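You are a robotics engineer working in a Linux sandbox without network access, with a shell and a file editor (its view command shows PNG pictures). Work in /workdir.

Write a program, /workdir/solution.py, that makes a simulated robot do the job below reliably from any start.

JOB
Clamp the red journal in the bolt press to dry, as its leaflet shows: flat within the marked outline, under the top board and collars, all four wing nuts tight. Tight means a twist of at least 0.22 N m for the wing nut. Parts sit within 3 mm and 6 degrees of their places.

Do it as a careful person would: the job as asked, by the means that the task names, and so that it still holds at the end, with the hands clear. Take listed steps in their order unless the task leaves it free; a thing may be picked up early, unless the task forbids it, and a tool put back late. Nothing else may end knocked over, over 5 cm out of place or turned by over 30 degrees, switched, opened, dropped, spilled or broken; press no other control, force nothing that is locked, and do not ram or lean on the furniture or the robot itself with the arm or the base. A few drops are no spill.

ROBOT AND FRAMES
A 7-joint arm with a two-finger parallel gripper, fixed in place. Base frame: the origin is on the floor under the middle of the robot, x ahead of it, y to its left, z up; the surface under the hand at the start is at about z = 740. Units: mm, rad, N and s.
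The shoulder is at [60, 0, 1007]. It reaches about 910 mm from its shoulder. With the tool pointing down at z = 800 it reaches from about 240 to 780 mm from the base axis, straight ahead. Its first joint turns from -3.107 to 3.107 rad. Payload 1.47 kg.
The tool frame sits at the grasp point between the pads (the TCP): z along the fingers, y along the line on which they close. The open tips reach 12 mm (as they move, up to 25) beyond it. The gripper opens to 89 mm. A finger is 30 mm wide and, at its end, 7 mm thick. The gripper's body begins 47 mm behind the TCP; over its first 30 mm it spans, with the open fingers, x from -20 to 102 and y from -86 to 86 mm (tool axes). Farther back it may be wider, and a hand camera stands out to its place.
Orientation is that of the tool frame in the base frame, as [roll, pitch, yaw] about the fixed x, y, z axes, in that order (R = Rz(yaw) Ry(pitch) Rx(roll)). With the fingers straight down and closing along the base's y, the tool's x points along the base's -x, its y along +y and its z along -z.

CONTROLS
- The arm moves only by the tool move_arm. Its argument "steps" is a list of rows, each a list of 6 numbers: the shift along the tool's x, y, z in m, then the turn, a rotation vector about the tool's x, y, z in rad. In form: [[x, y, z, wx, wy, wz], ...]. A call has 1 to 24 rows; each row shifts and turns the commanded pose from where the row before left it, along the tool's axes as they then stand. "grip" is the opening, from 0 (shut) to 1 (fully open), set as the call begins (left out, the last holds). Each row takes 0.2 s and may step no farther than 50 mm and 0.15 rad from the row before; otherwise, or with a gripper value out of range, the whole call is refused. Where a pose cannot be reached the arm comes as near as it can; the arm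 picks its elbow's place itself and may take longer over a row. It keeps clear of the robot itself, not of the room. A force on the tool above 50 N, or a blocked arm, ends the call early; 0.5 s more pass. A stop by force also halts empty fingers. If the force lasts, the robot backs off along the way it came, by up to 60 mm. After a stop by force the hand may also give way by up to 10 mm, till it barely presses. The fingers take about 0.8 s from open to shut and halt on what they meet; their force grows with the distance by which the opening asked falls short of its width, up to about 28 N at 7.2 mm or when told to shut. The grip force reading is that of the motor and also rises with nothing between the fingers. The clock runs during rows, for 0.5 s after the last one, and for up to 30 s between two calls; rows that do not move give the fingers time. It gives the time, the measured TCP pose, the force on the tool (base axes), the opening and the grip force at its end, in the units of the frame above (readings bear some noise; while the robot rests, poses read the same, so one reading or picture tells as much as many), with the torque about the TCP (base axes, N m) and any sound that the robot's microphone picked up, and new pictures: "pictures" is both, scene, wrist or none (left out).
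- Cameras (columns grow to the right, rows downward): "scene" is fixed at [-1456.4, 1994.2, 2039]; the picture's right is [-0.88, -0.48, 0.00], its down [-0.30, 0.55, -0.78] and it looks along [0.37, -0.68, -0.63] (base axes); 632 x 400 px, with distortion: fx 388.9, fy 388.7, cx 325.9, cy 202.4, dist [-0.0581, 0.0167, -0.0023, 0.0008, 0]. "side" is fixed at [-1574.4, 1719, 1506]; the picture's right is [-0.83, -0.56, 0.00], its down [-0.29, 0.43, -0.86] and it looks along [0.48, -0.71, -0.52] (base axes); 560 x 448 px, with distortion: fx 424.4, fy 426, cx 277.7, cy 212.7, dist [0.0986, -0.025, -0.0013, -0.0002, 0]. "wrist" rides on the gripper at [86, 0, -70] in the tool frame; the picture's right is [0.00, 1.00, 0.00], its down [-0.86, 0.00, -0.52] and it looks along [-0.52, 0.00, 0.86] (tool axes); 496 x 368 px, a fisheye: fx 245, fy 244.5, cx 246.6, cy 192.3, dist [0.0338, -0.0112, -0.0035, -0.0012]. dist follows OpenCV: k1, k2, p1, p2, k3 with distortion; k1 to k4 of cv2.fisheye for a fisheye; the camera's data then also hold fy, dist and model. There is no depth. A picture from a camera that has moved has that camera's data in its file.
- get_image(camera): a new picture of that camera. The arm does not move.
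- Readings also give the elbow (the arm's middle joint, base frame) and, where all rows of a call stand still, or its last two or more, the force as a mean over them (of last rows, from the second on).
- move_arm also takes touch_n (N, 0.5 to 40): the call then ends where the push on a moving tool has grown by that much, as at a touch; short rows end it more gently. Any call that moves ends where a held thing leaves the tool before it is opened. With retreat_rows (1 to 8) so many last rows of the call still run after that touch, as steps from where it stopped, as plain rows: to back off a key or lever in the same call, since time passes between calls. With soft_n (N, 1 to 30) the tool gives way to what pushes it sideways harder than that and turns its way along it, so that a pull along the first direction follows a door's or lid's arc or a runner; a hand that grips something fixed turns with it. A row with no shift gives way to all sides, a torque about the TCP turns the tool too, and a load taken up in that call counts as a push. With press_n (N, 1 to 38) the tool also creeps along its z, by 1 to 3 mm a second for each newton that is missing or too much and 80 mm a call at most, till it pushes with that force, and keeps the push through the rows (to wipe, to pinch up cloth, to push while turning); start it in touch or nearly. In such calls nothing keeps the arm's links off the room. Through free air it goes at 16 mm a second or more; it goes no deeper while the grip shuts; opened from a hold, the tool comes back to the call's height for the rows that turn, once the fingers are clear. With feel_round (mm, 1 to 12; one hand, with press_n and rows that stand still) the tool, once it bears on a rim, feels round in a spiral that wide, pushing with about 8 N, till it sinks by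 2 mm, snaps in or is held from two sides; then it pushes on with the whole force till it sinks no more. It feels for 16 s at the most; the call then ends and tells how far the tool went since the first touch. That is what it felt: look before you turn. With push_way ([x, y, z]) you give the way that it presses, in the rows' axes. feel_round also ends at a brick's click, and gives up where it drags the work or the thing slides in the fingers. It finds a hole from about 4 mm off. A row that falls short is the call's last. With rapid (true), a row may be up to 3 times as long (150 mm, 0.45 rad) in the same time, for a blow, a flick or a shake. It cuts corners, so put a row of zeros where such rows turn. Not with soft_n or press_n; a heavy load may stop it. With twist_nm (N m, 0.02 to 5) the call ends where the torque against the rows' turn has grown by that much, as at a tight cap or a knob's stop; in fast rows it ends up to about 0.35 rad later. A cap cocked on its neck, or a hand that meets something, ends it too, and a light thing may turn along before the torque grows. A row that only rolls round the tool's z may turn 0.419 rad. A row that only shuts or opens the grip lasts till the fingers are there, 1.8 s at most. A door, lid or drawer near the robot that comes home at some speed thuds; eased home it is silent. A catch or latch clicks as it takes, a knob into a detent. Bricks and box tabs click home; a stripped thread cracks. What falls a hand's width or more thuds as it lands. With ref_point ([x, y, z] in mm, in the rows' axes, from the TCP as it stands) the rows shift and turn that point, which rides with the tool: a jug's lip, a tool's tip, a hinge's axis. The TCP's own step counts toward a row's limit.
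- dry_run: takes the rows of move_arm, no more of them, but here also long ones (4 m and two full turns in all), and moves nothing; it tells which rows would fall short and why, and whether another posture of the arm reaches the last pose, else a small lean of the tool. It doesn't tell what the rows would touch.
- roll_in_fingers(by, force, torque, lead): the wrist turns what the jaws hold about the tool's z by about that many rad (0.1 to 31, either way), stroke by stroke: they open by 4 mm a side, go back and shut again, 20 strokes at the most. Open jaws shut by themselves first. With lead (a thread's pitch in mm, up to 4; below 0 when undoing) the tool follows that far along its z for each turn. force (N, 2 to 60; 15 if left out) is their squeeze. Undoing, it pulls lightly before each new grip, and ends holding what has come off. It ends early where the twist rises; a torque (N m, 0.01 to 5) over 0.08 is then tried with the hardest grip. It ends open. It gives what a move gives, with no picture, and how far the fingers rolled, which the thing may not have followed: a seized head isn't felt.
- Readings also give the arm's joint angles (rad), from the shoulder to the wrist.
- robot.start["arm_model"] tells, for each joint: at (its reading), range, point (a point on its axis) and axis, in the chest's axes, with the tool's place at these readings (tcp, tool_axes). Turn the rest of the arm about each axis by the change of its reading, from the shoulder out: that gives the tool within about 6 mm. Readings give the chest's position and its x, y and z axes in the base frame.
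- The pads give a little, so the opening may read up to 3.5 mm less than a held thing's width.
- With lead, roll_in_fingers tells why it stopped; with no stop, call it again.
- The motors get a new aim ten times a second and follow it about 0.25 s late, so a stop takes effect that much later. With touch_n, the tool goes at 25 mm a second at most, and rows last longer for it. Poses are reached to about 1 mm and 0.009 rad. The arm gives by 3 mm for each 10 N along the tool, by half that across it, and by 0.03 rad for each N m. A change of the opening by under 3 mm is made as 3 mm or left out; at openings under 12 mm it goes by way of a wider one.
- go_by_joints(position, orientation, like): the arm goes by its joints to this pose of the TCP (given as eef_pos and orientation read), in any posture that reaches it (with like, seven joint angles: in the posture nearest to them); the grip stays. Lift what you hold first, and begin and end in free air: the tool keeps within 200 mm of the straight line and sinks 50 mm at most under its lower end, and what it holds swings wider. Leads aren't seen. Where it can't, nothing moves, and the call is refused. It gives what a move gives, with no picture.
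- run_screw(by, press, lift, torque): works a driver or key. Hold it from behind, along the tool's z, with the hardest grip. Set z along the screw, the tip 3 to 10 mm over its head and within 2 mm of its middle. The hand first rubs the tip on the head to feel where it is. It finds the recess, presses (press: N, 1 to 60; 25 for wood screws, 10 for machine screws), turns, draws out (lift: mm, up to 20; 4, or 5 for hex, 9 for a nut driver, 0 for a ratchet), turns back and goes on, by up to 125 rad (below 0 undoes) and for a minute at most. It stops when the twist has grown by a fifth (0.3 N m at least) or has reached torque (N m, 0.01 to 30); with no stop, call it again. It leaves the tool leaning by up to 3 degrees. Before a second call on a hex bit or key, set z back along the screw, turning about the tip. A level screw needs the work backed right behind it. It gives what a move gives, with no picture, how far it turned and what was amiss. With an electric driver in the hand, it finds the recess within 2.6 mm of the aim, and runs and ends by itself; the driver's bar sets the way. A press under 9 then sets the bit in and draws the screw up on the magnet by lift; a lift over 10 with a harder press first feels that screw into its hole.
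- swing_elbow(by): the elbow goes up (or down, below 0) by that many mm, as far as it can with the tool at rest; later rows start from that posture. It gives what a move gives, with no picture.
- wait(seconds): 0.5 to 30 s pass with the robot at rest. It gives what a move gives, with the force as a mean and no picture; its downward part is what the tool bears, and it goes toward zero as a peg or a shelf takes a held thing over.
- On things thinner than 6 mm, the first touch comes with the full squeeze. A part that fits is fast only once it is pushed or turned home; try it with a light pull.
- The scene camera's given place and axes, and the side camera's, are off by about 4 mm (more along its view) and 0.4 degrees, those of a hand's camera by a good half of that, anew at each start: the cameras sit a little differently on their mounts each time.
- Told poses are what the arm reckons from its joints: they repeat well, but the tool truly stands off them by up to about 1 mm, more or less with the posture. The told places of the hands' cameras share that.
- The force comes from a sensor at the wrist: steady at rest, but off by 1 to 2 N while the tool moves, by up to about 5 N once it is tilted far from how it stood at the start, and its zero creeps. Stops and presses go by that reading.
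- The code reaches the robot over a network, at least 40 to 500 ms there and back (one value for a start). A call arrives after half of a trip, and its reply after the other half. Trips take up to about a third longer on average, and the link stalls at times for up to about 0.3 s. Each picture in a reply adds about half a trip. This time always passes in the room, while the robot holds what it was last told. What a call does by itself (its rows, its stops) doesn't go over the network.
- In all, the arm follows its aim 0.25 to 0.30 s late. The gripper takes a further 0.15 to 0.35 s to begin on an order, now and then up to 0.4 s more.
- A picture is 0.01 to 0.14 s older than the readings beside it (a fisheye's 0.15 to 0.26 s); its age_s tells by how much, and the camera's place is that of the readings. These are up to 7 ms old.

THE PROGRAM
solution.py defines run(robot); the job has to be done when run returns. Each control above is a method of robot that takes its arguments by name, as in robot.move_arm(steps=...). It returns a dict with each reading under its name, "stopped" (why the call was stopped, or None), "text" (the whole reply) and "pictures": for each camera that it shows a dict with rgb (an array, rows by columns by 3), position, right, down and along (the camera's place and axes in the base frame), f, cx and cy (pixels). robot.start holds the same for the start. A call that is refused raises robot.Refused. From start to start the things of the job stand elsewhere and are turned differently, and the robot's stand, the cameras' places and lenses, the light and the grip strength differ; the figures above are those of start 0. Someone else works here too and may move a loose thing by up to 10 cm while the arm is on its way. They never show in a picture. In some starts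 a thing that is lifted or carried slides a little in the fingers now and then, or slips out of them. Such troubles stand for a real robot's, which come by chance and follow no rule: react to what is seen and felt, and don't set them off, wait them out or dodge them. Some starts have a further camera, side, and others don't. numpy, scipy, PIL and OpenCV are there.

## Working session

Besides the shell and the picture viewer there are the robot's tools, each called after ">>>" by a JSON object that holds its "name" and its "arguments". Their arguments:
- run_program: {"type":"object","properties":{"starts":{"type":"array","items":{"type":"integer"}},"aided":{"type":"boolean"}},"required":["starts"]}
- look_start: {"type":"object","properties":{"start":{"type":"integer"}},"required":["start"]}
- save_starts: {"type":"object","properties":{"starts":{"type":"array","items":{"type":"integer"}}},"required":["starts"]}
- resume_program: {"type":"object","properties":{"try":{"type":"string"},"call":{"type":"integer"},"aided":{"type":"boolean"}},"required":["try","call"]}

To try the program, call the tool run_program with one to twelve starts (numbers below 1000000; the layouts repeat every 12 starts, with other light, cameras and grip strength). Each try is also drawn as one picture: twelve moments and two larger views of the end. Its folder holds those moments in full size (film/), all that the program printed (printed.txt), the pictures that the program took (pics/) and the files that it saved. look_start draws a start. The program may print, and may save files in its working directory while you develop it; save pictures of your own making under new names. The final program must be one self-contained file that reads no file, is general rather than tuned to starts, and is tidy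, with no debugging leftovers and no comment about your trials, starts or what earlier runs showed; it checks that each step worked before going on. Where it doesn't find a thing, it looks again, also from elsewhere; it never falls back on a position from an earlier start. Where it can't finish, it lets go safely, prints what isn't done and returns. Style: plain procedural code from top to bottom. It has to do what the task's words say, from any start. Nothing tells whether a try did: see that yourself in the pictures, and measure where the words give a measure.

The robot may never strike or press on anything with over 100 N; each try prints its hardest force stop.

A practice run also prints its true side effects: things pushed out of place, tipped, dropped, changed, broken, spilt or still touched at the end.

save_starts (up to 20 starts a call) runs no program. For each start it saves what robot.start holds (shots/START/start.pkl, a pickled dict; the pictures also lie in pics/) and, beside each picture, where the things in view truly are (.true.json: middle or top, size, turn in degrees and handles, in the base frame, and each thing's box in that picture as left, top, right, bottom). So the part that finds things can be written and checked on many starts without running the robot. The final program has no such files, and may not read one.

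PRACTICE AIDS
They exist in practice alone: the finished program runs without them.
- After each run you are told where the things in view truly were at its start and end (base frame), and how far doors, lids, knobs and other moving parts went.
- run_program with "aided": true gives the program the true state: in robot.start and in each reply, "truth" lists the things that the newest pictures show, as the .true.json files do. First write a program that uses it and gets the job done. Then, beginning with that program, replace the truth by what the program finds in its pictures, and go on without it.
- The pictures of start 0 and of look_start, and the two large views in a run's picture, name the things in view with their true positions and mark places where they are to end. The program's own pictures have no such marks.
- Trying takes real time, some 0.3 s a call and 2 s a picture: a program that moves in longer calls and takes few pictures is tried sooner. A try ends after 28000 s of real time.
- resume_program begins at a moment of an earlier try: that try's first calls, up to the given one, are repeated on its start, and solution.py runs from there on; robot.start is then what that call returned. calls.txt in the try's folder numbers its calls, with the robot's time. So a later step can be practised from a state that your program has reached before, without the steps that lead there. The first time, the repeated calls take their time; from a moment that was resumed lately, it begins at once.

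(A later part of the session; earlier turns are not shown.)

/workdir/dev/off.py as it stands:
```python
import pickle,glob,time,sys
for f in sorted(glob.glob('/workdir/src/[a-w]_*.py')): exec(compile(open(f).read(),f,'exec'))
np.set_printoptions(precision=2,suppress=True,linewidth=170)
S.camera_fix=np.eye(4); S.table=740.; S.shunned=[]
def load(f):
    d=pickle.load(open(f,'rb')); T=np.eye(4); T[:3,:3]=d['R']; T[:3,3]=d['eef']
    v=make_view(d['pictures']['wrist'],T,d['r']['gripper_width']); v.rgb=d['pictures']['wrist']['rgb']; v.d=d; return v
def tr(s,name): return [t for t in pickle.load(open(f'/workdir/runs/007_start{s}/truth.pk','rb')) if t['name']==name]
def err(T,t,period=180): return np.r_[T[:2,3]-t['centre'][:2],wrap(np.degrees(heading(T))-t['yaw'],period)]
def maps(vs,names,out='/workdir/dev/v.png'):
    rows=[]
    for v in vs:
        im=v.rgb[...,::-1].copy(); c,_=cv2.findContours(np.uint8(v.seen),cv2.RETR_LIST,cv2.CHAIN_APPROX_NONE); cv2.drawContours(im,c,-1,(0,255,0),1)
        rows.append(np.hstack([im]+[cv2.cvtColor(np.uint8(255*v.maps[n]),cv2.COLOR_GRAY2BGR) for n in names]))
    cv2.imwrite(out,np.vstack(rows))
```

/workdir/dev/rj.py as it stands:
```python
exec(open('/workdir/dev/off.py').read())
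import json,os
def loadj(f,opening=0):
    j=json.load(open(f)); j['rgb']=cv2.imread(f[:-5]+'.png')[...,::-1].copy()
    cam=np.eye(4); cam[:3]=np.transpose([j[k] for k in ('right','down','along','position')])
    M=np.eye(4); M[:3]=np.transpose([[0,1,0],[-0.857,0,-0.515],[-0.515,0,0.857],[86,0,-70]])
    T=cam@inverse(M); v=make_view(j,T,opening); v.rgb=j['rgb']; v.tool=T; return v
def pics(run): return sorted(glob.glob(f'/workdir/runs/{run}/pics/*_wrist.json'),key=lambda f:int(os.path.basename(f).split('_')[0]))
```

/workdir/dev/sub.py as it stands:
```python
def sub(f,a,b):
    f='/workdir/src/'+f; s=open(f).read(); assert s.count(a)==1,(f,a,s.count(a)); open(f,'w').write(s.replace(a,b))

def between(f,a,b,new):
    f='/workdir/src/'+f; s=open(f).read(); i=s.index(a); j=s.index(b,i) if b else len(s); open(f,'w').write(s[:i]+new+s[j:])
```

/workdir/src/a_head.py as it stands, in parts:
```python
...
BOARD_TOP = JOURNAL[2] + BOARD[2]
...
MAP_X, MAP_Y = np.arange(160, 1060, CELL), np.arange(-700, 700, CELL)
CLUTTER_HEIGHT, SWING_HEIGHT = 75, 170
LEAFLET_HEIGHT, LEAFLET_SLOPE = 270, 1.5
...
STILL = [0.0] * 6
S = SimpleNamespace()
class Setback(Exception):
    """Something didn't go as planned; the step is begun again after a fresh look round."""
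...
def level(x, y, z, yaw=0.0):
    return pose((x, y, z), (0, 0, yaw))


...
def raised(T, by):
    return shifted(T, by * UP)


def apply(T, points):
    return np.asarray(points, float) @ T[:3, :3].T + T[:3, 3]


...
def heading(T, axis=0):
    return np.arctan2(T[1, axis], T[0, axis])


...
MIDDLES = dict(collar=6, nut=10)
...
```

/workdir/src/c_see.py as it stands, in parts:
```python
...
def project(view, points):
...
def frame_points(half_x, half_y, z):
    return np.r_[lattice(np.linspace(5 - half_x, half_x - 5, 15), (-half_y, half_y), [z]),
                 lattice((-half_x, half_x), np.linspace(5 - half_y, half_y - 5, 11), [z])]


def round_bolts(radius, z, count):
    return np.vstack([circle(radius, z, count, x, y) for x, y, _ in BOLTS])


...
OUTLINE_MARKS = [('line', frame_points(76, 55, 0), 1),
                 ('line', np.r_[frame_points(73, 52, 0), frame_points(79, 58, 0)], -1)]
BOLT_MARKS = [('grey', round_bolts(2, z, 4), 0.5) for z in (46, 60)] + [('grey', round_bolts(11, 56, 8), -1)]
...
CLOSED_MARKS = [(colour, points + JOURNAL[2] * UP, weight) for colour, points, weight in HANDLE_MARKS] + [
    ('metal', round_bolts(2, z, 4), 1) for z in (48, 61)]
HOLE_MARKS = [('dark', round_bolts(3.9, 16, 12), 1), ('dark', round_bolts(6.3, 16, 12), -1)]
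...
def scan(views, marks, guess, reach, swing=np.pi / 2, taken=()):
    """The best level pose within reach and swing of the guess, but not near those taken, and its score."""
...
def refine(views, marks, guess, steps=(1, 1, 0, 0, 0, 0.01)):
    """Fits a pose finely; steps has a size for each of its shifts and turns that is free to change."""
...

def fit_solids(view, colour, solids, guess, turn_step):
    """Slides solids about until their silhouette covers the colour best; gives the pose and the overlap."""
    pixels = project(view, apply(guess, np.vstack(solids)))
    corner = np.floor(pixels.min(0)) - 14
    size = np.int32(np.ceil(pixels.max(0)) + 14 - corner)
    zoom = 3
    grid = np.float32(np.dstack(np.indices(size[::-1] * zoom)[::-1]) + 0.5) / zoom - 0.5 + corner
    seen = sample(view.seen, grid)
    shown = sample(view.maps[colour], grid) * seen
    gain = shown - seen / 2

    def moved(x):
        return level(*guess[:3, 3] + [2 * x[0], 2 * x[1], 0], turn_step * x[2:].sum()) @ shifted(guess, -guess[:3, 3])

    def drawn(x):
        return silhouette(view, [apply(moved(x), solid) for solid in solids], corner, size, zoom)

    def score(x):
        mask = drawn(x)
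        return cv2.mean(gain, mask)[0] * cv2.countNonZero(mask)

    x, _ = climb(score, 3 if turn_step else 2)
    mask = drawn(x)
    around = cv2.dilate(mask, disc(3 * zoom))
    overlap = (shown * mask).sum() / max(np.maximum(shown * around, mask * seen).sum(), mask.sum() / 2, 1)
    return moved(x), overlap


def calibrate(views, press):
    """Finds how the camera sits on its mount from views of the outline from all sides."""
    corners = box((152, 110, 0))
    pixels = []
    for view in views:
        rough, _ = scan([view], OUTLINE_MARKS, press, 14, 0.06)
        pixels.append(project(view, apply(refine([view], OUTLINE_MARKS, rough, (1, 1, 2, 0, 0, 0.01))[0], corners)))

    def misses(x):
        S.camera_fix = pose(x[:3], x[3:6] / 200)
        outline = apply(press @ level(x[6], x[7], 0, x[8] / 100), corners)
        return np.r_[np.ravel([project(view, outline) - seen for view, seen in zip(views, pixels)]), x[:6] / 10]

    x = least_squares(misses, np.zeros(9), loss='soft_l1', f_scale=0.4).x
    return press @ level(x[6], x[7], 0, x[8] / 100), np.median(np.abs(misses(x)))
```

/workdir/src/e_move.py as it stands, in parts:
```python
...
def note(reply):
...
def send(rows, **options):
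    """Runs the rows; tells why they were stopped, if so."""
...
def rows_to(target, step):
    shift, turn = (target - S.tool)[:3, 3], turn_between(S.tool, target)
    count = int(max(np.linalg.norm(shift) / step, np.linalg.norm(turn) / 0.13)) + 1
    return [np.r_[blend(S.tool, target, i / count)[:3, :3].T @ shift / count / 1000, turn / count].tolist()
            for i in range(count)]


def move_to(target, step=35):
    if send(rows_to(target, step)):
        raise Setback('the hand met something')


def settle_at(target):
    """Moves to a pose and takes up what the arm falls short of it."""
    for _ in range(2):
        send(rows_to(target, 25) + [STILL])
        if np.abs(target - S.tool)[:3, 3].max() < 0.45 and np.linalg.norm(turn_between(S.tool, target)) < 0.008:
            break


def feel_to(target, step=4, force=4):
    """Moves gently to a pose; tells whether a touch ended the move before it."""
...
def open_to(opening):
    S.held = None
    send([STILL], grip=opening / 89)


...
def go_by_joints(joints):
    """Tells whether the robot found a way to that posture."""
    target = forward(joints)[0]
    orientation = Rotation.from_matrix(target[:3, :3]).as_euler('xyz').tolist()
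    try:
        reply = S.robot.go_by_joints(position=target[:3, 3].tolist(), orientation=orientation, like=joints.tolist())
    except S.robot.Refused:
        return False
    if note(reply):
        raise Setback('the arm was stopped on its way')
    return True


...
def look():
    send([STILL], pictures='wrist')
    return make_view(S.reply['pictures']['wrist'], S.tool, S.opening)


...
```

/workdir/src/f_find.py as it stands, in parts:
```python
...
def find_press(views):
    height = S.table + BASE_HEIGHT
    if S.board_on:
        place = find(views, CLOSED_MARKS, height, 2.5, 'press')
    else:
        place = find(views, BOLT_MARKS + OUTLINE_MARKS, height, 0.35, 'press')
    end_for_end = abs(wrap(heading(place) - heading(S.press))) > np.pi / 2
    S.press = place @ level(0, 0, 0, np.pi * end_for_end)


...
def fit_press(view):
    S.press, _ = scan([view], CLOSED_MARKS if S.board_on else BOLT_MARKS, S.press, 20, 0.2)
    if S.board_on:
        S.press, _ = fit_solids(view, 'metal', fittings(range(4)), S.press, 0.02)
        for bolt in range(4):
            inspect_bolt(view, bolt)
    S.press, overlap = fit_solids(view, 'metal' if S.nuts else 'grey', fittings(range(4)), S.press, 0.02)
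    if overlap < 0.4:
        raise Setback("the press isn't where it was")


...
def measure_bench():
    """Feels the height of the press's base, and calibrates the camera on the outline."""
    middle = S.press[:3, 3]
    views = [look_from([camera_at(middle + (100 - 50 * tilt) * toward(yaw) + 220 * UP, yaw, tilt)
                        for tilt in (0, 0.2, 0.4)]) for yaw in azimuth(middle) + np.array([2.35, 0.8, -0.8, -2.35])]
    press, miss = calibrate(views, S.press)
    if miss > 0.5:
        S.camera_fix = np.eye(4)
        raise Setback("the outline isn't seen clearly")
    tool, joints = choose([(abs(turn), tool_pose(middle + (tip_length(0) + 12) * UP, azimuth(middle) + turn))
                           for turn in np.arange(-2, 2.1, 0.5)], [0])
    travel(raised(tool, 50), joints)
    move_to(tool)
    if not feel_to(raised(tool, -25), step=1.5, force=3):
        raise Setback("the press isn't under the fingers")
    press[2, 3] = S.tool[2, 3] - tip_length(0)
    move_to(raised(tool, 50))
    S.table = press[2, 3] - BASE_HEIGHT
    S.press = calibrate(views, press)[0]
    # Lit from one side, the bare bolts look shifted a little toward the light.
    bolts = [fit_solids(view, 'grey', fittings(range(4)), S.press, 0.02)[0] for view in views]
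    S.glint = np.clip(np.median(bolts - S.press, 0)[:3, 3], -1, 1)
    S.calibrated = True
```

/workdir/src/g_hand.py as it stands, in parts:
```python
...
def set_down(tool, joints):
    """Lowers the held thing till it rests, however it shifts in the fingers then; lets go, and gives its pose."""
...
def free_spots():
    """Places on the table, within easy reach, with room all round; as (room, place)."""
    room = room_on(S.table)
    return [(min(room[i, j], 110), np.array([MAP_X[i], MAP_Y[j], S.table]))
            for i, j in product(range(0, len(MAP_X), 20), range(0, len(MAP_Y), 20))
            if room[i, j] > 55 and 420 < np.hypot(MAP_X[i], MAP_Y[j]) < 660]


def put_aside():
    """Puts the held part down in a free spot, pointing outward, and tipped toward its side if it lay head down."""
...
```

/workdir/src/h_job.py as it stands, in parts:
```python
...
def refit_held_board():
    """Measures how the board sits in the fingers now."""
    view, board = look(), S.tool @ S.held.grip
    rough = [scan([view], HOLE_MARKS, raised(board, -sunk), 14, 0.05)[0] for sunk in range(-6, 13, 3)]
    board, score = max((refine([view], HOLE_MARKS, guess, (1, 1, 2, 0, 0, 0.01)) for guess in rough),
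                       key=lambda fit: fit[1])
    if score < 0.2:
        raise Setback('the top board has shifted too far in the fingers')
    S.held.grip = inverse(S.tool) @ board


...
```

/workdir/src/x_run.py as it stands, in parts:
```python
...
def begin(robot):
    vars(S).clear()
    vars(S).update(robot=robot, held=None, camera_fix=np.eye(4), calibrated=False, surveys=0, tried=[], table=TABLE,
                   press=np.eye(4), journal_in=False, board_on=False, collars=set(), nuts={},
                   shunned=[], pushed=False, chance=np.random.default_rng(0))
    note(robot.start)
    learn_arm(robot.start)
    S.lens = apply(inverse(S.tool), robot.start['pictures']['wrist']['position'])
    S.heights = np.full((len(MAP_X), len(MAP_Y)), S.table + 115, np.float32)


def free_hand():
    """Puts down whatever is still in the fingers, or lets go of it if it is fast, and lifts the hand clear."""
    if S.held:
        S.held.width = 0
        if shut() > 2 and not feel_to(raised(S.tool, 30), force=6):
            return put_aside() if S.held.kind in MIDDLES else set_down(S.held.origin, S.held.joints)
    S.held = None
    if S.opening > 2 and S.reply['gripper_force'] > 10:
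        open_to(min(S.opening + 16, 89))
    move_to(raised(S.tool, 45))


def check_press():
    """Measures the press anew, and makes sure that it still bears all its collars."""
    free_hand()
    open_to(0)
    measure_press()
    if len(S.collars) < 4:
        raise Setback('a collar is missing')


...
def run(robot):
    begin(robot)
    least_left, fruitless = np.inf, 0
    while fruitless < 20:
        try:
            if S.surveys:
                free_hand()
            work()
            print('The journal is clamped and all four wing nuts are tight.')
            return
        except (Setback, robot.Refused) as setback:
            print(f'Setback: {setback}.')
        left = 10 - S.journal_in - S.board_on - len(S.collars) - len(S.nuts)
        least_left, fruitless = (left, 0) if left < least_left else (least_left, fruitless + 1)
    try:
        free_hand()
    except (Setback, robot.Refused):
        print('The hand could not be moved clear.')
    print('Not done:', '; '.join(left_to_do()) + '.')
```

```bash
cd /workdir && python3 - <<'E'
exec(open('/workdir/dev/sub.py').read())
sub('c_see.py','''        rough, _ = scan([view], OUTLINE_MARKS, press, 14, 0.06)
        pixels.append(project(view, apply(refine([view], OUTLINE_MARKS, rough, (1, 1, 2, 0, 0, 0.01))[0], corners)))
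''','''        outline, _ = locate_in_depth(view, OUTLINE_MARKS, press, range(-12, 13, 3))
        pixels.append(project(view, apply(outline, corners)))
''')
sub('c_see.py','''def fit_solids(view''','''def locate_in_depth(view, marks, guess, rises):
    """Places a thing whose height isn't sure either, trying it at several heights over the guess."""
    rough = [scan([view], marks, raised(guess, rise), 14, 0.05)[0] for rise in rises]
    return max((refine([view], marks, T, (1, 1, 2, 0, 0, 0.01)) for T in rough), key=lambda fit: fit[1])


def fit_solids(view''')
sub('h_job.py','''    view, board = look(), S.tool @ S.held.grip
    rough = [scan([view], HOLE_MARKS, raised(board, -sunk), 14, 0.05)[0] for sunk in range(-6, 13, 3)]
    board, score = max((refine([view], HOLE_MARKS, guess, (1, 1, 2, 0, 0, 0.01)) for guess in rough),
                       key=lambda fit: fit[1])
''','''    board, score = locate_in_depth(look(), HOLE_MARKS, S.tool @ S.held.grip, range(-12, 7, 3))
''')
sub('f_find.py','if miss > 0.5:','if miss > 0.3:')
E
cat > dev/t52.py <<'E'
exec(open('/workdir/dev/rj.py').read())
def show(T): return np.r_[T[:3,3],np.degrees(heading(T))]
NEW=CLOSED_MARKS+[('white',frame_points(80,55,40),-2)]
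for run in sys.argv[1:]:
    run=os.path.basename(run); fs=pics(run)[1:]
    z=[json.load(open(f))['position'][2] for f in fs]
    groups=[]; i=0
    while i<len(fs)-5:
        if all(1120<h<1140 for h in z[i:i+6]): groups.append(i); i+=6
        else: i+=1
    S.camera_fix=np.eye(4)
    vs=[loadj(f) for f in fs[:6]]; cs=[loadj(f) for f in fs[6:10]]
    T,s=scan(vs,BOLT_MARKS+OUTLINE_MARKS,level(560,-40,774),460); o=scan(vs,BOLT_MARKS+OUTLINE_MARKS,level(560,-40,774),460,taken=[T])[1]
    p,miss=calibrate(cs,T); print(run,'open %.2f other %.2f miss %.2f'%(s,o,miss))
    for g in groups[1:]:
        vs=[loadj(f) for f in fs[g:g+6]]
        a=scan(vs,CLOSED_MARKS,p,10,.1)[1]
        if a<2.8: 
            print('    open %.2f other %.2f'%(scan(vs,BOLT_MARKS+OUTLINE_MARKS,p,10,.1)[1],scan(vs,BOLT_MARKS+OUTLINE_MARKS,level(560,-40,774),460,taken=[p])[1]),a);continue
        o1=scan(vs,CLOSED_MARKS,level(560,-40,774),460,taken=[p]); b=scan(vs,NEW,p,10,.1)[1]; o2=scan(vs,NEW,level(560,-40,774),460,taken=[p])
        v=loadj(fs[g+6])
        print('    old %.2f vs %.2f   new %.2f vs %.2f'%(a,o1[1],b,o2[1]),show(o2[0]),'close %.2f'%scan([v],NEW,p,20,.2)[1])
E
(python3 dev/t52.py runs/029_start* > /tmp/a.txt 2>&1 & python3 dev/t52.py runs/030_start* > /tmp/b.txt 2>&1; wait); cat /tmp/a.txt /tmp/b.txt
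```

```text
029_start300 open 0.95 other 0.41 miss 0.09
    old 4.61 vs 3.41   new 4.61 vs 3.06 [322.   230.   774.     0.04] close 4.90
029_start301 open 0.87 other 0.43 miss 0.11
    old 4.25 vs 3.37   new 4.23 vs 3.09 [368.   306.   774.     0.04] close 4.87
    old 4.16 vs 3.28   new 4.11 vs 3.10 [ 904.   -358.    774.     78.61] close 4.86
    old 4.65 vs 3.54   new 4.61 vs 3.08 [ 844.  -120.   774.    86.8] close 5.01
    old 4.77 vs 3.32   new 4.75 vs 3.08 [368.   304.   774.     1.67] close 5.07
    old 4.52 vs 3.27   new 4.48 vs 3.10 [ 904.   -358.    774.     78.61] close 5.03
    old 4.42 vs 3.55   new 4.39 vs 3.10 [ 846.   -120.    774.     88.44] close 4.93
    old 4.28 vs 3.33   new 4.26 vs 3.10 [368.   306.   774.     0.04] close 4.87
    old 4.34 vs 3.29   new 4.31 vs 3.10 [368.    90.   774.    -8.15] close 4.90
    old 4.37 vs 3.56   new 4.34 vs 3.10 [ 846.   -120.    774.     88.44] close 4.91
    old 4.29 vs 3.33   new 4.27 vs 3.08 [368.   306.   774.     0.04] close 4.88
029_start302 open 0.71 other 0.34 miss 0.18
    old 4.73 vs 3.39   new 4.71 vs 3.30 [ 710.   -150.    774.     16.41] close 4.85
    old 4.64 vs 3.50   new 4.63 vs 3.41 [ 714.   -154.    774.     13.13] close 4.85
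    old 4.78 vs 3.65   new 4.77 vs 3.57 [ 710.  -156.   774.    11.5] close 4.89
    old 4.51 vs 3.41   new 4.51 vs 3.36 [ 714.   -172.    774.      6.58] close 4.90
029_start303 open 0.76 other 0.40 miss 0.07
    old 4.44 vs 3.53   new 4.44 vs 3.07 [ 742.   -244.    774.      1.67] close 4.83
    old 4.66 vs 3.32   new 4.64 vs 3.09 [ 742.   -248.    774.      0.04] close 4.95
    old 4.47 vs 3.41   new 4.46 vs 3.23 [ 740.   -250.    774.      0.04] close 4.88
    old 4.50 vs 3.52   new 4.50 vs 3.28 [ 742.   -246.    774.      1.67] close 4.89
029_start304 open 0.91 other 0.45 miss 0.10
    old 4.49 vs 3.57   new 4.47 vs 3.12 [ 820.   -500.    774.     85.16] close 4.85
029_start305 open 0.78 other 0.38 miss 0.07
    old 4.55 vs 3.19   new 4.51 vs 3.07 [374.   412.   774.     0.04] close 4.83
    old 4.73 vs 3.20   new 4.70 vs 3.04 [358.   248.   774.     1.67] close 4.97
    old 4.71 vs 3.31   new 4.70 vs 3.08 [358.   374.   774.     0.04] close 4.99
    old 4.81 vs 3.20   new 4.77 vs 3.04 [362.   296.   774.     4.95] close 4.97
    old 4.55 vs 3.23   new 4.53 vs 3.18 [ 850.   -450.    774.    -83.45] close 4.96
    old 4.41 vs 3.34   new 4.40 vs 3.10 [354.   374.   774.     0.04] close 4.96
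    old 4.46 vs 3.22   new 4.44 vs 3.07 [358.   398.   774.     0.04] close 4.96
    old 4.46 vs 3.24   new 4.44 vs 3.04 [358.  276.  774.   -1.6] close 4.93
    old 4.42 vs 3.34   new 4.41 vs 3.09 [358.   374.   774.     0.04] close 4.95
    old 4.44 vs 3.22   new 4.41 vs 3.07 [358.  400.  774.   -1.6] close 4.95
    old 4.47 vs 3.28   new 4.45 vs 3.16 [ 850.   -450.    774.    -83.45] close 4.92
    old 4.43 vs 3.35   new 4.42 vs 3.07 [354.   372.   774.     0.04] close 4.95
    old 4.48 vs 3.20   new 4.45 vs 3.06 [362.   294.   774.     4.95] close 4.95
    old 4.47 vs 3.23   new 4.45 vs 3.04 [358.  276.  774.   -1.6] close 4.93
    old 4.42 vs 3.32   new 4.42 vs 3.08 [358.   374.   774.     0.04] close 4.91
    old 4.49 vs 3.21   new 4.46 vs 3.06 [358.   400.   774.     0.04] close 4.95
    old 4.45 vs 3.24   new 4.42 vs 3.02 [360.   272.   774.     0.04] close 4.94
    old 4.39 vs 3.34   new 4.38 vs 3.09 [356.   374.   774.     0.04] close 4.96
    old 4.47 vs 3.23   new 4.45 vs 3.09 [358.   400.   774.     0.04] close 4.92
    old 4.48 vs 3.28   new 4.46 vs 3.05 [ 848.   -448.    774.    -85.09] close 4.97
    old 4.41 vs 3.32   new 4.40 vs 3.09 [354.   374.   774.     0.04] close 4.97
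    old 4.45 vs 3.20   new 4.43 vs 3.05 [362.   294.   774.     4.95] close 4.95
    old 4.47 vs 3.27   new 4.45 vs 3.03 [358.   248.   774.     1.67] close 4.93
    old 4.40 vs 3.30   new 4.39 vs 3.06 [354.   374.   774.     0.04] close 4.93
    old 4.48 vs 3.23   new 4.46 vs 3.08 [358.   398.   774.     0.04] close 4.93
029_start306 open 0.87 other 0.43 miss 0.13
    old 4.74 vs 3.32   new 4.72 vs 3.19 [ 682.  -478.   774.    -1.6] close 4.84
029_start307 open 0.73 other 0.37 miss 0.12
    old 4.71 vs 3.50   new 4.70 vs 3.49 [ 818. -500.  774.  -90.] close 4.93
    old 4.51 vs 3.31   new 4.49 vs 3.10 [ 658.   -264.    774.     21.32] close 4.94
    old 4.55 vs 3.37   new 4.54 vs 3.37 [ 654.   -266.    774.     21.32] close 4.92
029_start308 open 0.85 other 0.42 miss 0.09
    old 4.63 vs 3.30   new 4.60 vs 3.27 [ 684.  -478.   774.    -1.6] close 4.86
029_start309 open 0.90 other 0.40 miss 0.08
    old 4.78 vs 3.48   new 4.77 vs 3.18 [330.    88.   774.     0.04] close 4.89
    old 4.76 vs 3.37   new 4.75 vs 3.19 [328.   44.  774.   -1.6] close 4.90
    old 4.90 vs 3.37   new 4.86 vs 3.09 [326.   66.  774.   -1.6] close 5.02
    old 4.83 vs 3.47   new 4.82 vs 3.08 [ 674.   -114.    774.      0.04] close 4.97
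029_start310 open 0.81 other 0.41 miss 0.08
    old 4.82 vs 3.47   new 4.80 vs 3.34 [ 720.   -130.    774.     -3.24] close 4.89
    old 4.62 vs 3.57   new 4.59 vs 3.37 [ 718.  -118.   774.    -1.6] close 4.94
    old 4.63 vs 3.47   new 4.63 vs 3.29 [ 716.   -144.    774.     -6.51] close 4.92
    old 4.75 vs 3.48   new 4.75 vs 3.34 [ 720.  -136.   774.    -1.6] close 4.97
    old 4.50 vs 3.58   new 4.47 vs 3.32 [ 718.  -118.   774.    -1.6] close 4.88
    old 4.47 vs 3.45   new 4.47 vs 3.29 [ 716.   -144.    774.     -6.51] close 4.90
    old 4.71 vs 3.47   new 4.71 vs 3.35 [ 720.  -136.   774.    -1.6] close 4.95
    old 4.49 vs 3.60   new 4.47 vs 3.36 [ 718.  -118.   774.    -1.6] close 4.89
    old 4.38 vs 3.44   new 4.37 vs 3.29 [ 716.   -144.    774.     -6.51] close 4.89
    old 4.63 vs 3.48   new 4.63 vs 3.30 [ 720.   -138.    774.     -3.24] close 4.87
    old 4.33 vs 3.59   new 4.30 vs 3.35 [ 718.  -118.   774.    -1.6] close 4.86
    old 4.35 vs 3.45   new 4.34 vs 3.28 [ 716.   -144.    774.     -6.51] close 4.86
    old 4.58 vs 3.46   new 4.58 vs 3.28 [ 720.  -134.   774.    -1.6] close 4.87
029_start311 open 0.80 other 0.39 miss 0.06
    old 4.86 vs 3.47   new 4.83 vs 3.40 [ 676.   -132.    774.     -6.51] close 4.81
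030_start412 open 0.89 other 0.42 miss 0.05
    old 4.49 vs 3.50   new 4.48 vs 3.12 [ 644.   -114.    774.      1.67] close 4.83
030_start413 open 0.84 other 0.41 miss 0.08
    old 4.87 vs 3.31   new 4.82 vs 3.05 [368.   294.   774.     4.95] close 4.86
030_start414 open 0.80 other 0.40 miss 0.14
    old 4.68 vs 3.28   new 4.67 vs 3.23 [ 684.  -480.   774.    -1.6] close 4.81
    old 4.70 vs 3.36   new 4.66 vs 3.13 [324.   144.   774.     9.86] close 4.80
030_start415 open 0.87 other 0.39 miss 0.08
    old 4.74 vs 3.48   new 4.73 vs 3.48 [ 824.  -500.   774.    86.8] close 4.83
    old 4.64 vs 3.24   new 4.62 vs 3.18 [ 658.   -264.    774.     18.04] close 4.92
030_start416 open 0.97 other 0.40 miss 0.09
    old 4.67 vs 3.35   new 4.64 vs 3.28 [ 680.  -478.   774.    -1.6] close 4.81
030_start417 open 0.84 other 0.39 miss 0.06
    old 4.61 vs 3.52   new 4.61 vs 3.10 [334.    96.   774.    -3.24] close 4.90
    old 4.78 vs 3.38   new 4.76 vs 3.20 [332.    44.   774.     0.04] close 4.87
    old 4.45 vs 3.37   new 4.41 vs 3.08 [328.    68.   774.    -3.24] close 4.90
    old 4.33 vs 3.54   new 4.33 vs 3.05 [ 676.   -114.    774.      0.04] close 4.90
    old 4.39 vs 3.25   new 4.34 vs 3.20 [ 814.   -444.    774.    -88.36] close 4.90
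030_start418 open 0.75 other 0.40 miss 0.06
    old 4.62 vs 3.33   new 4.59 vs 3.32 [ 720.   -132.    774.     -3.24] close 4.77
    old 4.77 vs 3.40   new 4.74 vs 3.39 [ 718.  -132.   774.    -1.6] close 4.89
030_start419 open 0.83 other 0.38 miss 0.09
    old 4.72 vs 3.41   new 4.69 vs 3.39 [ 676.   -132.    774.     -4.87] close 4.79
    old 4.24 vs 3.38   new 4.22 vs 3.37 [ 674.  -122.   774.    -1.6] close 4.68
030_start420 open 0.69 other 0.36 miss 0.07
    old 3.80 vs 3.46   new 3.78 vs 3.04 [322.   230.   774.     0.04] close 3.72
    old 3.79 vs 3.35   new 3.78 vs 3.06 [ 848.   -432.    774.     58.97] close 3.91
    old 3.78 vs 3.38   new 3.76 vs 3.11 [320.   200.   774.     1.67] close 3.85
    old 4.73 vs 3.42   new 4.73 vs 3.05 [322.   230.   774.     0.04] close 0.10
030_start421 open 0.62 other 0.32 miss 0.08
    old 4.69 vs 3.44   new 4.67 vs 3.11 [728.   -52.   774.    68.79] close 4.82
030_start422 open 0.93 other 0.41 miss 0.09
    old 4.69 vs 3.39   new 4.68 vs 3.28 [ 712.   -146.    774.     16.41] close 4.79
030_start423 open 0.70 other 0.37 miss 0.09
    old 4.78 vs 3.52   new 4.78 vs 3.13 [ 742.   -228.    774.      8.22] close 4.92
    old 4.61 vs 3.36   new 4.58 vs 3.09 [330.     4.   774.    -3.24] close 4.95
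    old 4.27 vs 3.38   new 4.24 vs 3.08 [ 740.   -248.    774.      1.67] close 4.72
```

```bash
cd /workdir && cat > dev/t53.py <<'E'
exec(open('/workdir/dev/off.py').read())
import os
def show(T): return np.r_[T[:3,3],np.degrees(heading(T))]
RED=[('red',frame_points(55,35,24),1)]
for d in sys.argv[1:]:
    fs=sorted(glob.glob(d+'/v*.pkl')); i=0
    while i<len(fs)-5:
        if all('survey' in f for f in fs[i:i+6]):
            P=pickle.load(open(fs[i],'rb'))
            if not P['board_on'] and np.abs(P['fix']-np.eye(4)).max()>0:
                S.camera_fix=P['fix']; p=P['press']; vs=[load(f) for f in fs[i:i+6]]
                out=[]
                for M in (BOLT_MARKS+OUTLINE_MARKS,BOLT_MARKS+OUTLINE_MARKS+RED):
                    out+=[scan(vs,M,p,10,.1)[1],scan(vs,M,level(560,-40,774),460,taken=[p])[1]]
                cl=[]
                if i+6<len(fs) and 'measure_press' in fs[i+6]: cl=[scan([load(fs[i+6])],BOLT_MARKS,p,20,.2)[1]]
                print(os.path.basename(d),os.path.basename(fs[i]),np.array(out+cl),flush=True)
            i+=6
        else: i+=1
E
(python3 dev/t53.py runs/01[678]_start* runs/020_* > /tmp/a.txt 2>&1 & python3 dev/t53.py runs/02[4-8]_start* > /tmp/b.txt 2>&1; wait); cat /tmp/a.txt /tmp/b.txt
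```

```text
016_start2 v0065_survey.pkl [0.83 0.4  1.83 0.54 0.85]
017_start0 v0110_survey.pkl [0.8  0.36 1.8  0.48 0.83]
017_start1 v0080_survey.pkl [0.85 0.42 1.84 0.47 0.86]
018_start4 v0097_survey.pkl [0.77 0.36 1.77 0.59 0.83]
020_start122 v0119_survey.pkl [0.83 0.39 1.83 0.45]
020_start122 v0133_survey.pkl [0.82 0.42 1.82 0.45]
020_start122 v0150_survey.pkl [0.83 0.41 1.83 0.46]
020_start122 v0165_survey.pkl [0.82 0.39 1.82 0.44]
020_start122 v0181_survey.pkl [0.82 0.41 1.82 0.46]
020_start122 v0198_survey.pkl [0.82 0.4  1.82 0.46 0.88]
025_start150 v0094_survey.pkl [0.82 0.39 1.82 0.48 0.94]
025_start155 v0053_survey.pkl [0.91 0.42 0.91 0.81 0.92]
027_start170 v0114_survey.pkl [0.74 0.4  1.74 0.47 0.87]
028_start182 v0110_survey.pkl [0.85 0.42 1.85 0.47 0.89]
```

```bash
cd /workdir && cat runs/0[12]*/printed.txt runs/030*/printed.txt | sort | uniq -c | sort -rn | head -40; grep -h " move_to<\| go_by_joints<" runs/0[12]*/log.txt | sed -E 's/.*w[0-9.]+\/[0-9]+ *//; s/q\[[^]]*\]//' | sed -E 's/[0-9]+(\.[0-9]+)?/N/g' | sort | uniq -c | sort -rn | head -20
```

```text
    178 Setback: no clear way to reach it.
    130 Setback: TEST drop.
     70 Setback: the nut isn't where it was.
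     68 The journal is clamped and all four wing nuts are tight.
     57 Setback: the nut slipped in the fingers.
     50 Setback: the fingers didn't close on the nut.
     40 Setback: no nut is to be seen.
     39 Setback: no clear way to grasp the nut.
     24 Setback: no collar is to be seen.
     22 Not done: putting on all wing nuts; tightening the wing nuts.
     21 Setback: no clear way to grasp the collar.
     20 Setback: the hand met something.
     17 Setback: the nut slipped out of the fingers.
     13 Setback: the fingers didn't close on the collar.
     11 Setback: the press isn't where it was.
     11 Setback: the collar isn't where it was.
     11 Setback: the arm finds no way there.
      9 Setback: the collar slipped in the fingers.
      8 The hand could not be moved clear.
      8 Not done: putting on all collars; putting on all wing nuts; tightening the wing nuts.
      7 Setback: the top board isn't to be seen.
      7 Setback: the collar didn't go over its bolt.
      6 Setback: the collar slipped out of the fingers.
      6 Setback: no way there.
      5 Setback: the arm met something.
      4 Setback: the fingers met something on their way down to the collar.
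      4 Setback: nothing bears the nut.
      3 Traceback (most recent call last):
      3 Setback: the fingers met something on their way down to the nut.
      3 Setback: the fingers didn't close on the board.
      3 Setback: a collar is missing.
      3 <run_path>.Setback: too many setbacks
      3   File "solution.py", line 1334, in run
      3   File "solution.py", line 1307, in w
      3   File "solution.py", line 1241, in persist
      3     try: r = fn(*a, **k)
      3     try: _run(_Robot(robot))
      3     raise Setback('too many setbacks')
      3          ~~~~^^^^^^^^^^^^^^^
      3              ~~^^^^^^^^^
  17992 
   9018  
    301 stops so far: N, the hardest at N N
    243   stops so far: N, the hardest at N N
    230 hardest press of base, trunk or arm so far: N N stops so far: N
    143   hardest press of base, trunk or arm so far: N N stops so far: N
     30 stopped in row N: the held thing left the tool; the commanded pose is now t
     12 hardest press of base, trunk or arm so far: N N
     12  the held thing left the tool; the commanded pose is now the measured one heard: thud
     11   hardest press of base, trunk or arm so far: N N
     10 out of reach, approached as far as the arm can: row N (row N: the arm is stretched; short by N mm and N rad)
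      9 stopped in row N: the held thing left the tool; the commanded pose is now t heard: thud
      8 out of reach, approached as far as the arm can: row N (row N: joint N, N, N at its end (N is at the shoulder); short by N mm and N rad)
      4  the held thing left the tool; the commanded pose is now the measured one
      2 heard: thud
      2  the force on the tool passed its limit at N N (the readings are from afte stops so far: N, the hardest at N N
      1 the wrist leant on something, up to N N
      1  the arm was blocked; the commanded pose is now the measured one the wrist leant on something, up to N N hardest press of base, trunk or arm so far: N N stops so far: N
      1  the arm was blocked (hand on something outside); the commanded pose is now  the wrist leant on something, up to N N hardest press of base, trunk or arm so far: N N stops so far: N
      1   the wrist leant on something, up to N N
```

```bash
cd /workdir && python3 - <<'E'
exec(open('/workdir/dev/sub.py').read())
sub('c_see.py','''    ('metal', round_bolts(2, z, 4), 1) for z in (48, 61)]''','''    ('metal', round_bolts(2, z, 4), 1) for z in (48, 61)] + [('white', frame_points(80, 55, BOARD_TOP), -2)]''')
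sub('f_find.py',"CLOSED_MARKS, height, 2.5,","CLOSED_MARKS, height, 3.7,")
sub('f_find.py','''    S.press, _ = scan([view], CLOSED_MARKS if S.board_on else BOLT_MARKS, S.press, 20, 0.2)
    if S.board_on:
''','''    marks, least = (CLOSED_MARKS, 4) if S.board_on else (BOLT_MARKS, 0.45)
    press, score = scan([view], marks, S.press, 20, 0.2)
    if score < least:
        raise Setback("the press isn't where it was")
    S.press = press
    if S.board_on:
''')
sub('a_head.py','CLUTTER_HEIGHT, SWING_HEIGHT = 75, 170','CLUTTER_HEIGHT, BLIND_HEIGHT, SWING_HEIGHT = 75, 115, 170')
sub('x_run.py','S.table + 115','S.table + BLIND_HEIGHT')
sub('x_run.py','shunned=[], pushed=False,','shunned=[], knocks=0, pushed=False,')
sub('e_move.py','''def move_to(target, step=35):
    if send(rows_to(target, step)):
        raise Setback('the hand met something')
''','''def expect_free(stopped):
    """Checks a move through free air. After a knock the map is in doubt, so all of it is kept well clear of."""
    if stopped and 'held thing' in stopped:
        raise Setback('the held thing left the fingers')
    if stopped:
        S.knocks += 1
        S.heights = np.maximum(S.heights, S.table + BLIND_HEIGHT)
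        raise Setback('the hand met something')


def move_to(target, step=35):
    expect_free(send(rows_to(target, step)))
''')
sub('e_move.py',"        send(rows_to(target, 25) + [STILL])\n","        expect_free(send(rows_to(target, 25) + [STILL]))\n")
sub('e_move.py','''    if note(reply):
        raise Setback('the arm was stopped on its way')
''','''    expect_free(note(reply))
''')
sub('x_run.py',"return put_aside() if S.held.kind in MIDDLES else set_down(S.held.origin, S.held.joints)","return put_aside() if S.held.kind in MIDDLES and free_spots() else set_down(S.held.origin, S.held.joints)")
sub('x_run.py','while fruitless < 20:','while fruitless < 20 and S.knocks < 4:')
sub('x_run.py','''    try:
        free_hand()
    except (Setback, robot.Refused):
        print('The hand could not be moved clear.')
''','''    try:
        free_hand()
    except (Setback, robot.Refused):
        let_go_here()
''')
sub('x_run.py','''def check_press():''','''def let_go_here():
    """The last resort: lowers what is held onto whatever lies below, lets go and lifts the hand."""
    if S.held:
        feel_to(raised(S.tool, S.table - S.tool[2, 3]))
        open_to(S.held.opening)
    feel_to(raised(S.tool, 100), force=15)


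def check_press():''')
E
cat runs/030_start417/printed.txt; cat > dev/t50.py <<'E'
exec(open('/workdir/dev/rj.py').read())
for f in pics('030_start417')[30:]:
    j=json.load(open(f)); print(os.path.basename(f)[:4], np.round(j['position']), np.round(j['along'],2), np.round(j['right'],2))
E
python3 dev/t50.py | head -70
```

```text
Setback: the collar isn't where it was.
Setback: the nut slipped in the fingers.
Setback: the fingers met something on their way down to the nut.
Setback: the nut slipped in the fingers.
The journal is clamped and all four wing nuts are tight.
192_ [ 674.  170. 1131.] [-0.04 -0.01 -1.  ] [ 0.29 -0.96 -0.  ]
194_ [ 673. -110. 1130.] [-0.05  0.   -1.  ] [ 0. -1. -0.]
196_ [ 653. -410. 1131.] [-0.04  0.01 -1.  ] [-0.32 -0.95 -0.  ]
198_ [ 433. -411. 1130.] [-0.23  0.08 -0.97] [-0.32 -0.95 -0.  ]
202_ [ 550.  -84. 1013.] [ 0.05 -0.28 -0.96] [ 0.98  0.2  -0.  ]
207_ [777.  -2. 894.] [-0.49 -0.17 -0.86] [ 0.34 -0.94 -0.  ]
211_ [784. -37. 893.] [-0.52  0.03 -0.85] [-0.05 -1.   -0.  ]
223_ [675. -96. 977.] [-0.26  0.45 -0.86] [-0.86 -0.5  -0.  ]
236_ [652.  33. 893.] [ 0.1   0.51 -0.86] [-0.98  0.2   0.  ]
239_ [621.  45. 893.] [ 0.29  0.43 -0.86] [-0.83  0.56  0.  ]
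250_ [ 405. -211.  978.] [ 0.37  0.37 -0.86] [-0.71  0.71  0.  ]
263_ [675.  35. 893.] [ 0.46  0.25 -0.85] [-0.47  0.88 -0.  ]
274_ [ 601. -185.  977.] [ 0.3   0.42 -0.85] [-0.81  0.58  0.  ]
286_ [660.  97. 893.] [ 0.05  0.51 -0.86] [-0.99  0.11  0.  ]
290_ [626. 104. 893.] [ 0.25  0.46 -0.85] [-0.88  0.47 -0.  ]
301_ [ 400. -128.  978.] [ 0.28  0.43 -0.86] [-0.84  0.55 -0.  ]
313_ [ 550.  -86. 1014.] [-0.05  0.29 -0.96] [-0.98 -0.19 -0.  ]
319_ [371. 153. 892.] [ 0.34 -0.39 -0.86] [0.76 0.65 0.  ]
342_ [570. -43. 966.] [-0.09 -0.51 -0.86] [ 0.99 -0.16 -0.  ]
347_ [ 641. -142.  980.] [-0.51  0.08 -0.86] [-0.16 -0.99  0.  ]
353_ [ 541. -213.  966.] [ 0.09  0.51 -0.86] [-0.99  0.17 -0.  ]
374_ [ 564. -338.  906.] [ 0.22  0.47 -0.86] [-0.9   0.44  0.  ]
384_ [635.  65. 990.] [-0.02 -0.52 -0.86] [ 1.   -0.04  0.  ]
444_ [ 549.  -88. 1014.] [-0.05  0.29 -0.96] [-0.98 -0.18 -0.  ]
449_ [408. 191. 892.] [ 0.48 -0.19 -0.86] [ 0.36  0.93 -0.  ]
472_ [ 641. -142.  979.] [-0.51  0.08 -0.86] [-0.16 -0.99  0.  ]
477_ [572. -48. 966.] [-0.1  -0.51 -0.86] [ 0.98 -0.19  0.  ]
482_ [ 643. -143.  980.] [-0.51  0.09 -0.86] [-0.17 -0.98  0.  ]
506_ [ 564. -337.  906.] [ 0.23  0.47 -0.85] [-0.9   0.43 -0.  ]
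518_ [496. -70. 990.] [-0.19 -0.48 -0.86] [ 0.94 -0.35 -0.01]
586_ [ 549.  -87. 1013.] [-0.05  0.28 -0.96] [-0.98 -0.19  0.  ]
591_ [471. 150. 892.] [ 0.26  0.44 -0.86] [-0.86  0.51  0.  ]
613_ [624. -27. 980.] [-0.51 -0.1  -0.86] [ 0.19 -0.98  0.  ]
624_ [666. -31. 990.] [-0.1  -0.51 -0.86] [ 0.98 -0.19  0.  ]
634_ [665. -32. 991.] [-0.1  -0.51 -0.86] [ 0.98 -0.19  0.  ]
703_ [ 549.  -88. 1014.] [-0.06  0.28 -0.96] [-0.98 -0.19  0.  ]
708_ [833. 111. 931.] [ 0.   -0.01 -1.  ] [-0.74 -0.67  0.  ]
711_ [811. 133. 936.] [ 0.16 -0.18 -0.97] [-0.74 -0.67  0.  ]
727_ [ 423.    0. 1130.] [-0.24  0.   -0.97] [-0. -1. -0.]
729_ [ 423.  281. 1129.] [-0.23 -0.07 -0.97] [ 0.29 -0.96  0.  ]
731_ [ 664.  281. 1130.] [-0.04 -0.01 -1.  ] [ 0.3  -0.95  0.  ]
734_ [ 663.    2. 1130.] [-0.04 -0.   -1.  ] [-0. -1.  0.]
736_ [ 643. -300. 1130.] [-0.04  0.01 -1.  ] [-0.32 -0.95  0.  ]
738_ [ 423. -300. 1129.] [-0.23  0.07 -0.97] [-0.32 -0.95  0.  ]
742_ [ 548.  -86. 1015.] [-0.14  0.25 -0.96] [-0.86 -0.5  -0.01]
746_ [716. -54. 994.] [-0.29  0.02 -0.96] [-0.09 -1.    0.  ]
750_ [526.  37. 994.] [-0.29 -0.02 -0.96] [ 0.07 -1.    0.  ]
754_ [ 382. -117.  994.] [-0.26 -0.13 -0.96] [ 0.43 -0.9   0.01]
758_ [ 572. -210.  994.] [-0.27  0.11 -0.96] [-0.38 -0.92  0.  ]
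763_ [ 548.  -88. 1014.] [-0.13  0.26 -0.96] [-0.89 -0.46 -0.01]
768_ [806. 100. 937.] [ 0.16 -0.19 -0.97] [-0.76 -0.65  0.  ]
771_ [789. 116. 935.] [ 0.29 -0.33 -0.9 ] [-0.75 -0.66 -0.  ]
780_ [ 443.  110. 1130.] [-0.24  0.   -0.97] [-0. -1.  0.]
782_ [ 443.  391. 1130.] [-0.23 -0.07 -0.97] [ 0.29 -0.96  0.  ]
785_ [ 683.  391. 1130.] [-0.04 -0.02 -1.  ] [ 0.3  -0.96  0.  ]
788_ [ 682.  108. 1130.] [-0.04  0.   -1.  ] [ 0. -1. -0.]
790_ [ 663. -190. 1131.] [-0.04  0.02 -1.  ] [-0.32 -0.95 -0.  ]
792_ [ 443. -190. 1131.] [-0.23  0.07 -0.97] [-0.32 -0.95  0.  ]
795_ [ 549.  -78. 1014.] [-0.02 -0.29 -0.96] [ 0.99 -0.1   0.01]
799_ [ 548.  -85. 1015.] [-0.03 -0.28 -0.96] [ 0.99 -0.11 -0.  ]
804_ [805. 102. 936.] [ 0.18 -0.17 -0.97] [-0.69 -0.72 -0.  ]
838_ [ 433. -110. 1130.] [-0.24 -0.   -0.97] [-0. -1.  0.]
840_ [ 433.  171. 1130.] [-0.23 -0.07 -0.97] [ 0.3  -0.96 -0.  ]
842_ [ 674.  171. 1130.] [-0.04 -0.01 -1.  ] [ 0.3  -0.96 -0.  ]
844_ [ 673. -109. 1130.] [-0.05 -0.   -1.  ] [ 0. -1.  0.]
847_ [ 652. -412. 1130.] [-0.04  0.01 -1.  ] [-0.32 -0.95  0.  ]
850_ [ 432. -411. 1130.] [-0.23  0.08 -0.97] [-0.32 -0.95 -0.  ]
853_ [ 547.  -84. 1014.] [ 0.05 -0.29 -0.96] [ 0.99  0.17 -0.  ]
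857_ [ 548.  -84. 1014.] [ 0.05 -0.28 -0.96] [0.98 0.19 0.  ]
862_ [667. 226. 891.] [-0.51 -0.05 -0.86] [ 0.11 -0.99 -0.01]
```

View /workdir/runs/030_start417/film.png

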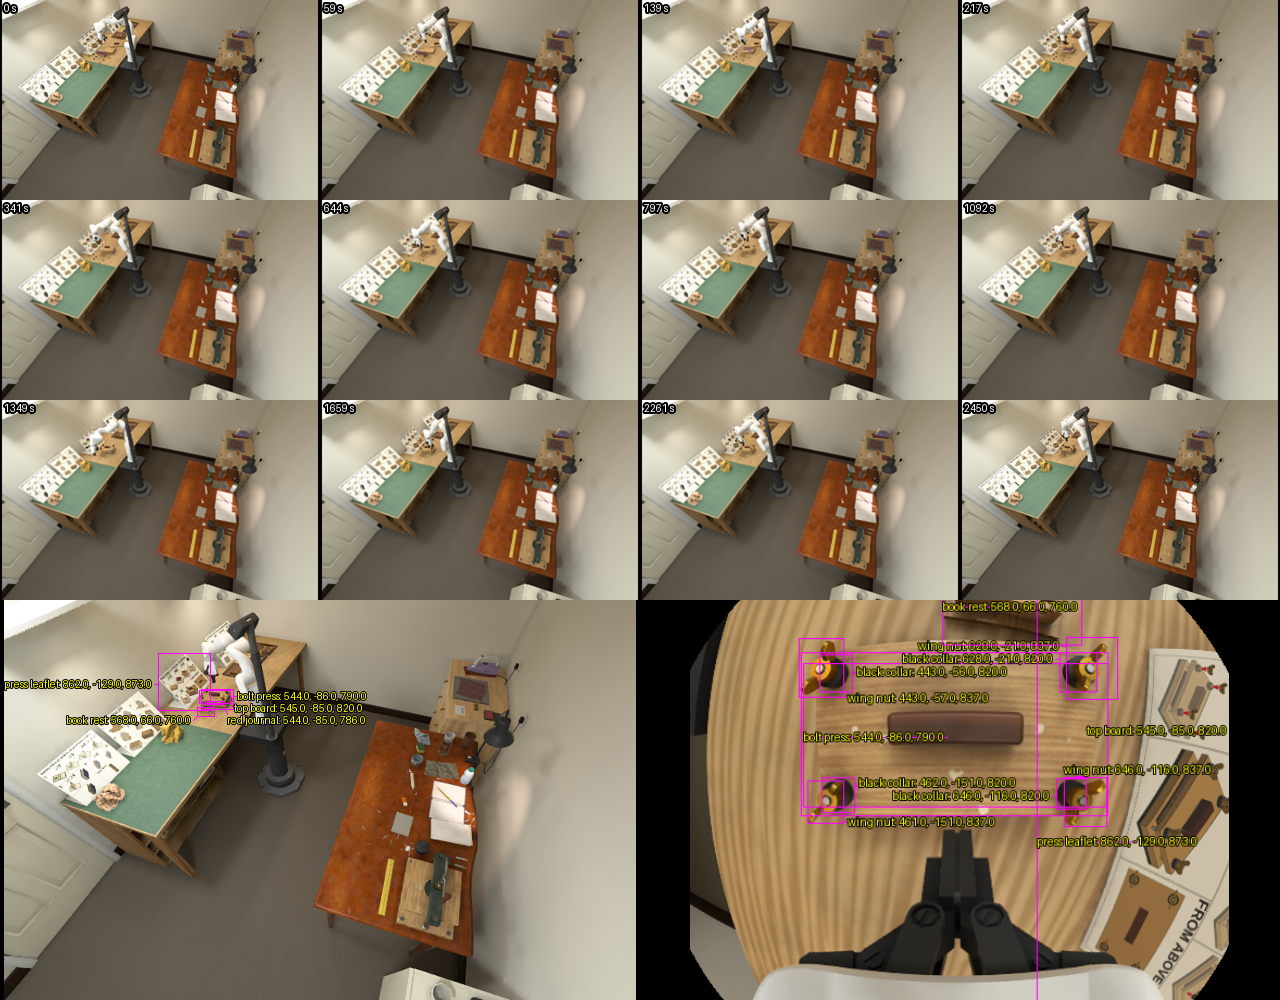

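```bash
cd /workdir && python3 - <<'E'
import cv2,numpy as np
P='/workdir/runs/030_start417/pics/%03d_wrist.png'
ims=[cv2.putText(cv2.imread(P%n),str(n),(10,30),0,1,(0,255,0),2) for n in (9 if False else 708,711,734,768,771,788,804,842,862)]
cv2.imwrite('dev/v.png',np.vstack([np.hstack(ims[i:i+3]) for i in (0,3,6)]))
E
ls runs/030_start417/pics | grep wrist.png | head -8 | tr '\n' ' '
```

```text
000_wrist.png 004_wrist.png 006_wrist.png 009_wrist.png 013_wrist.png 016_wrist.png 018_wrist.png 022_wrist.png 
```

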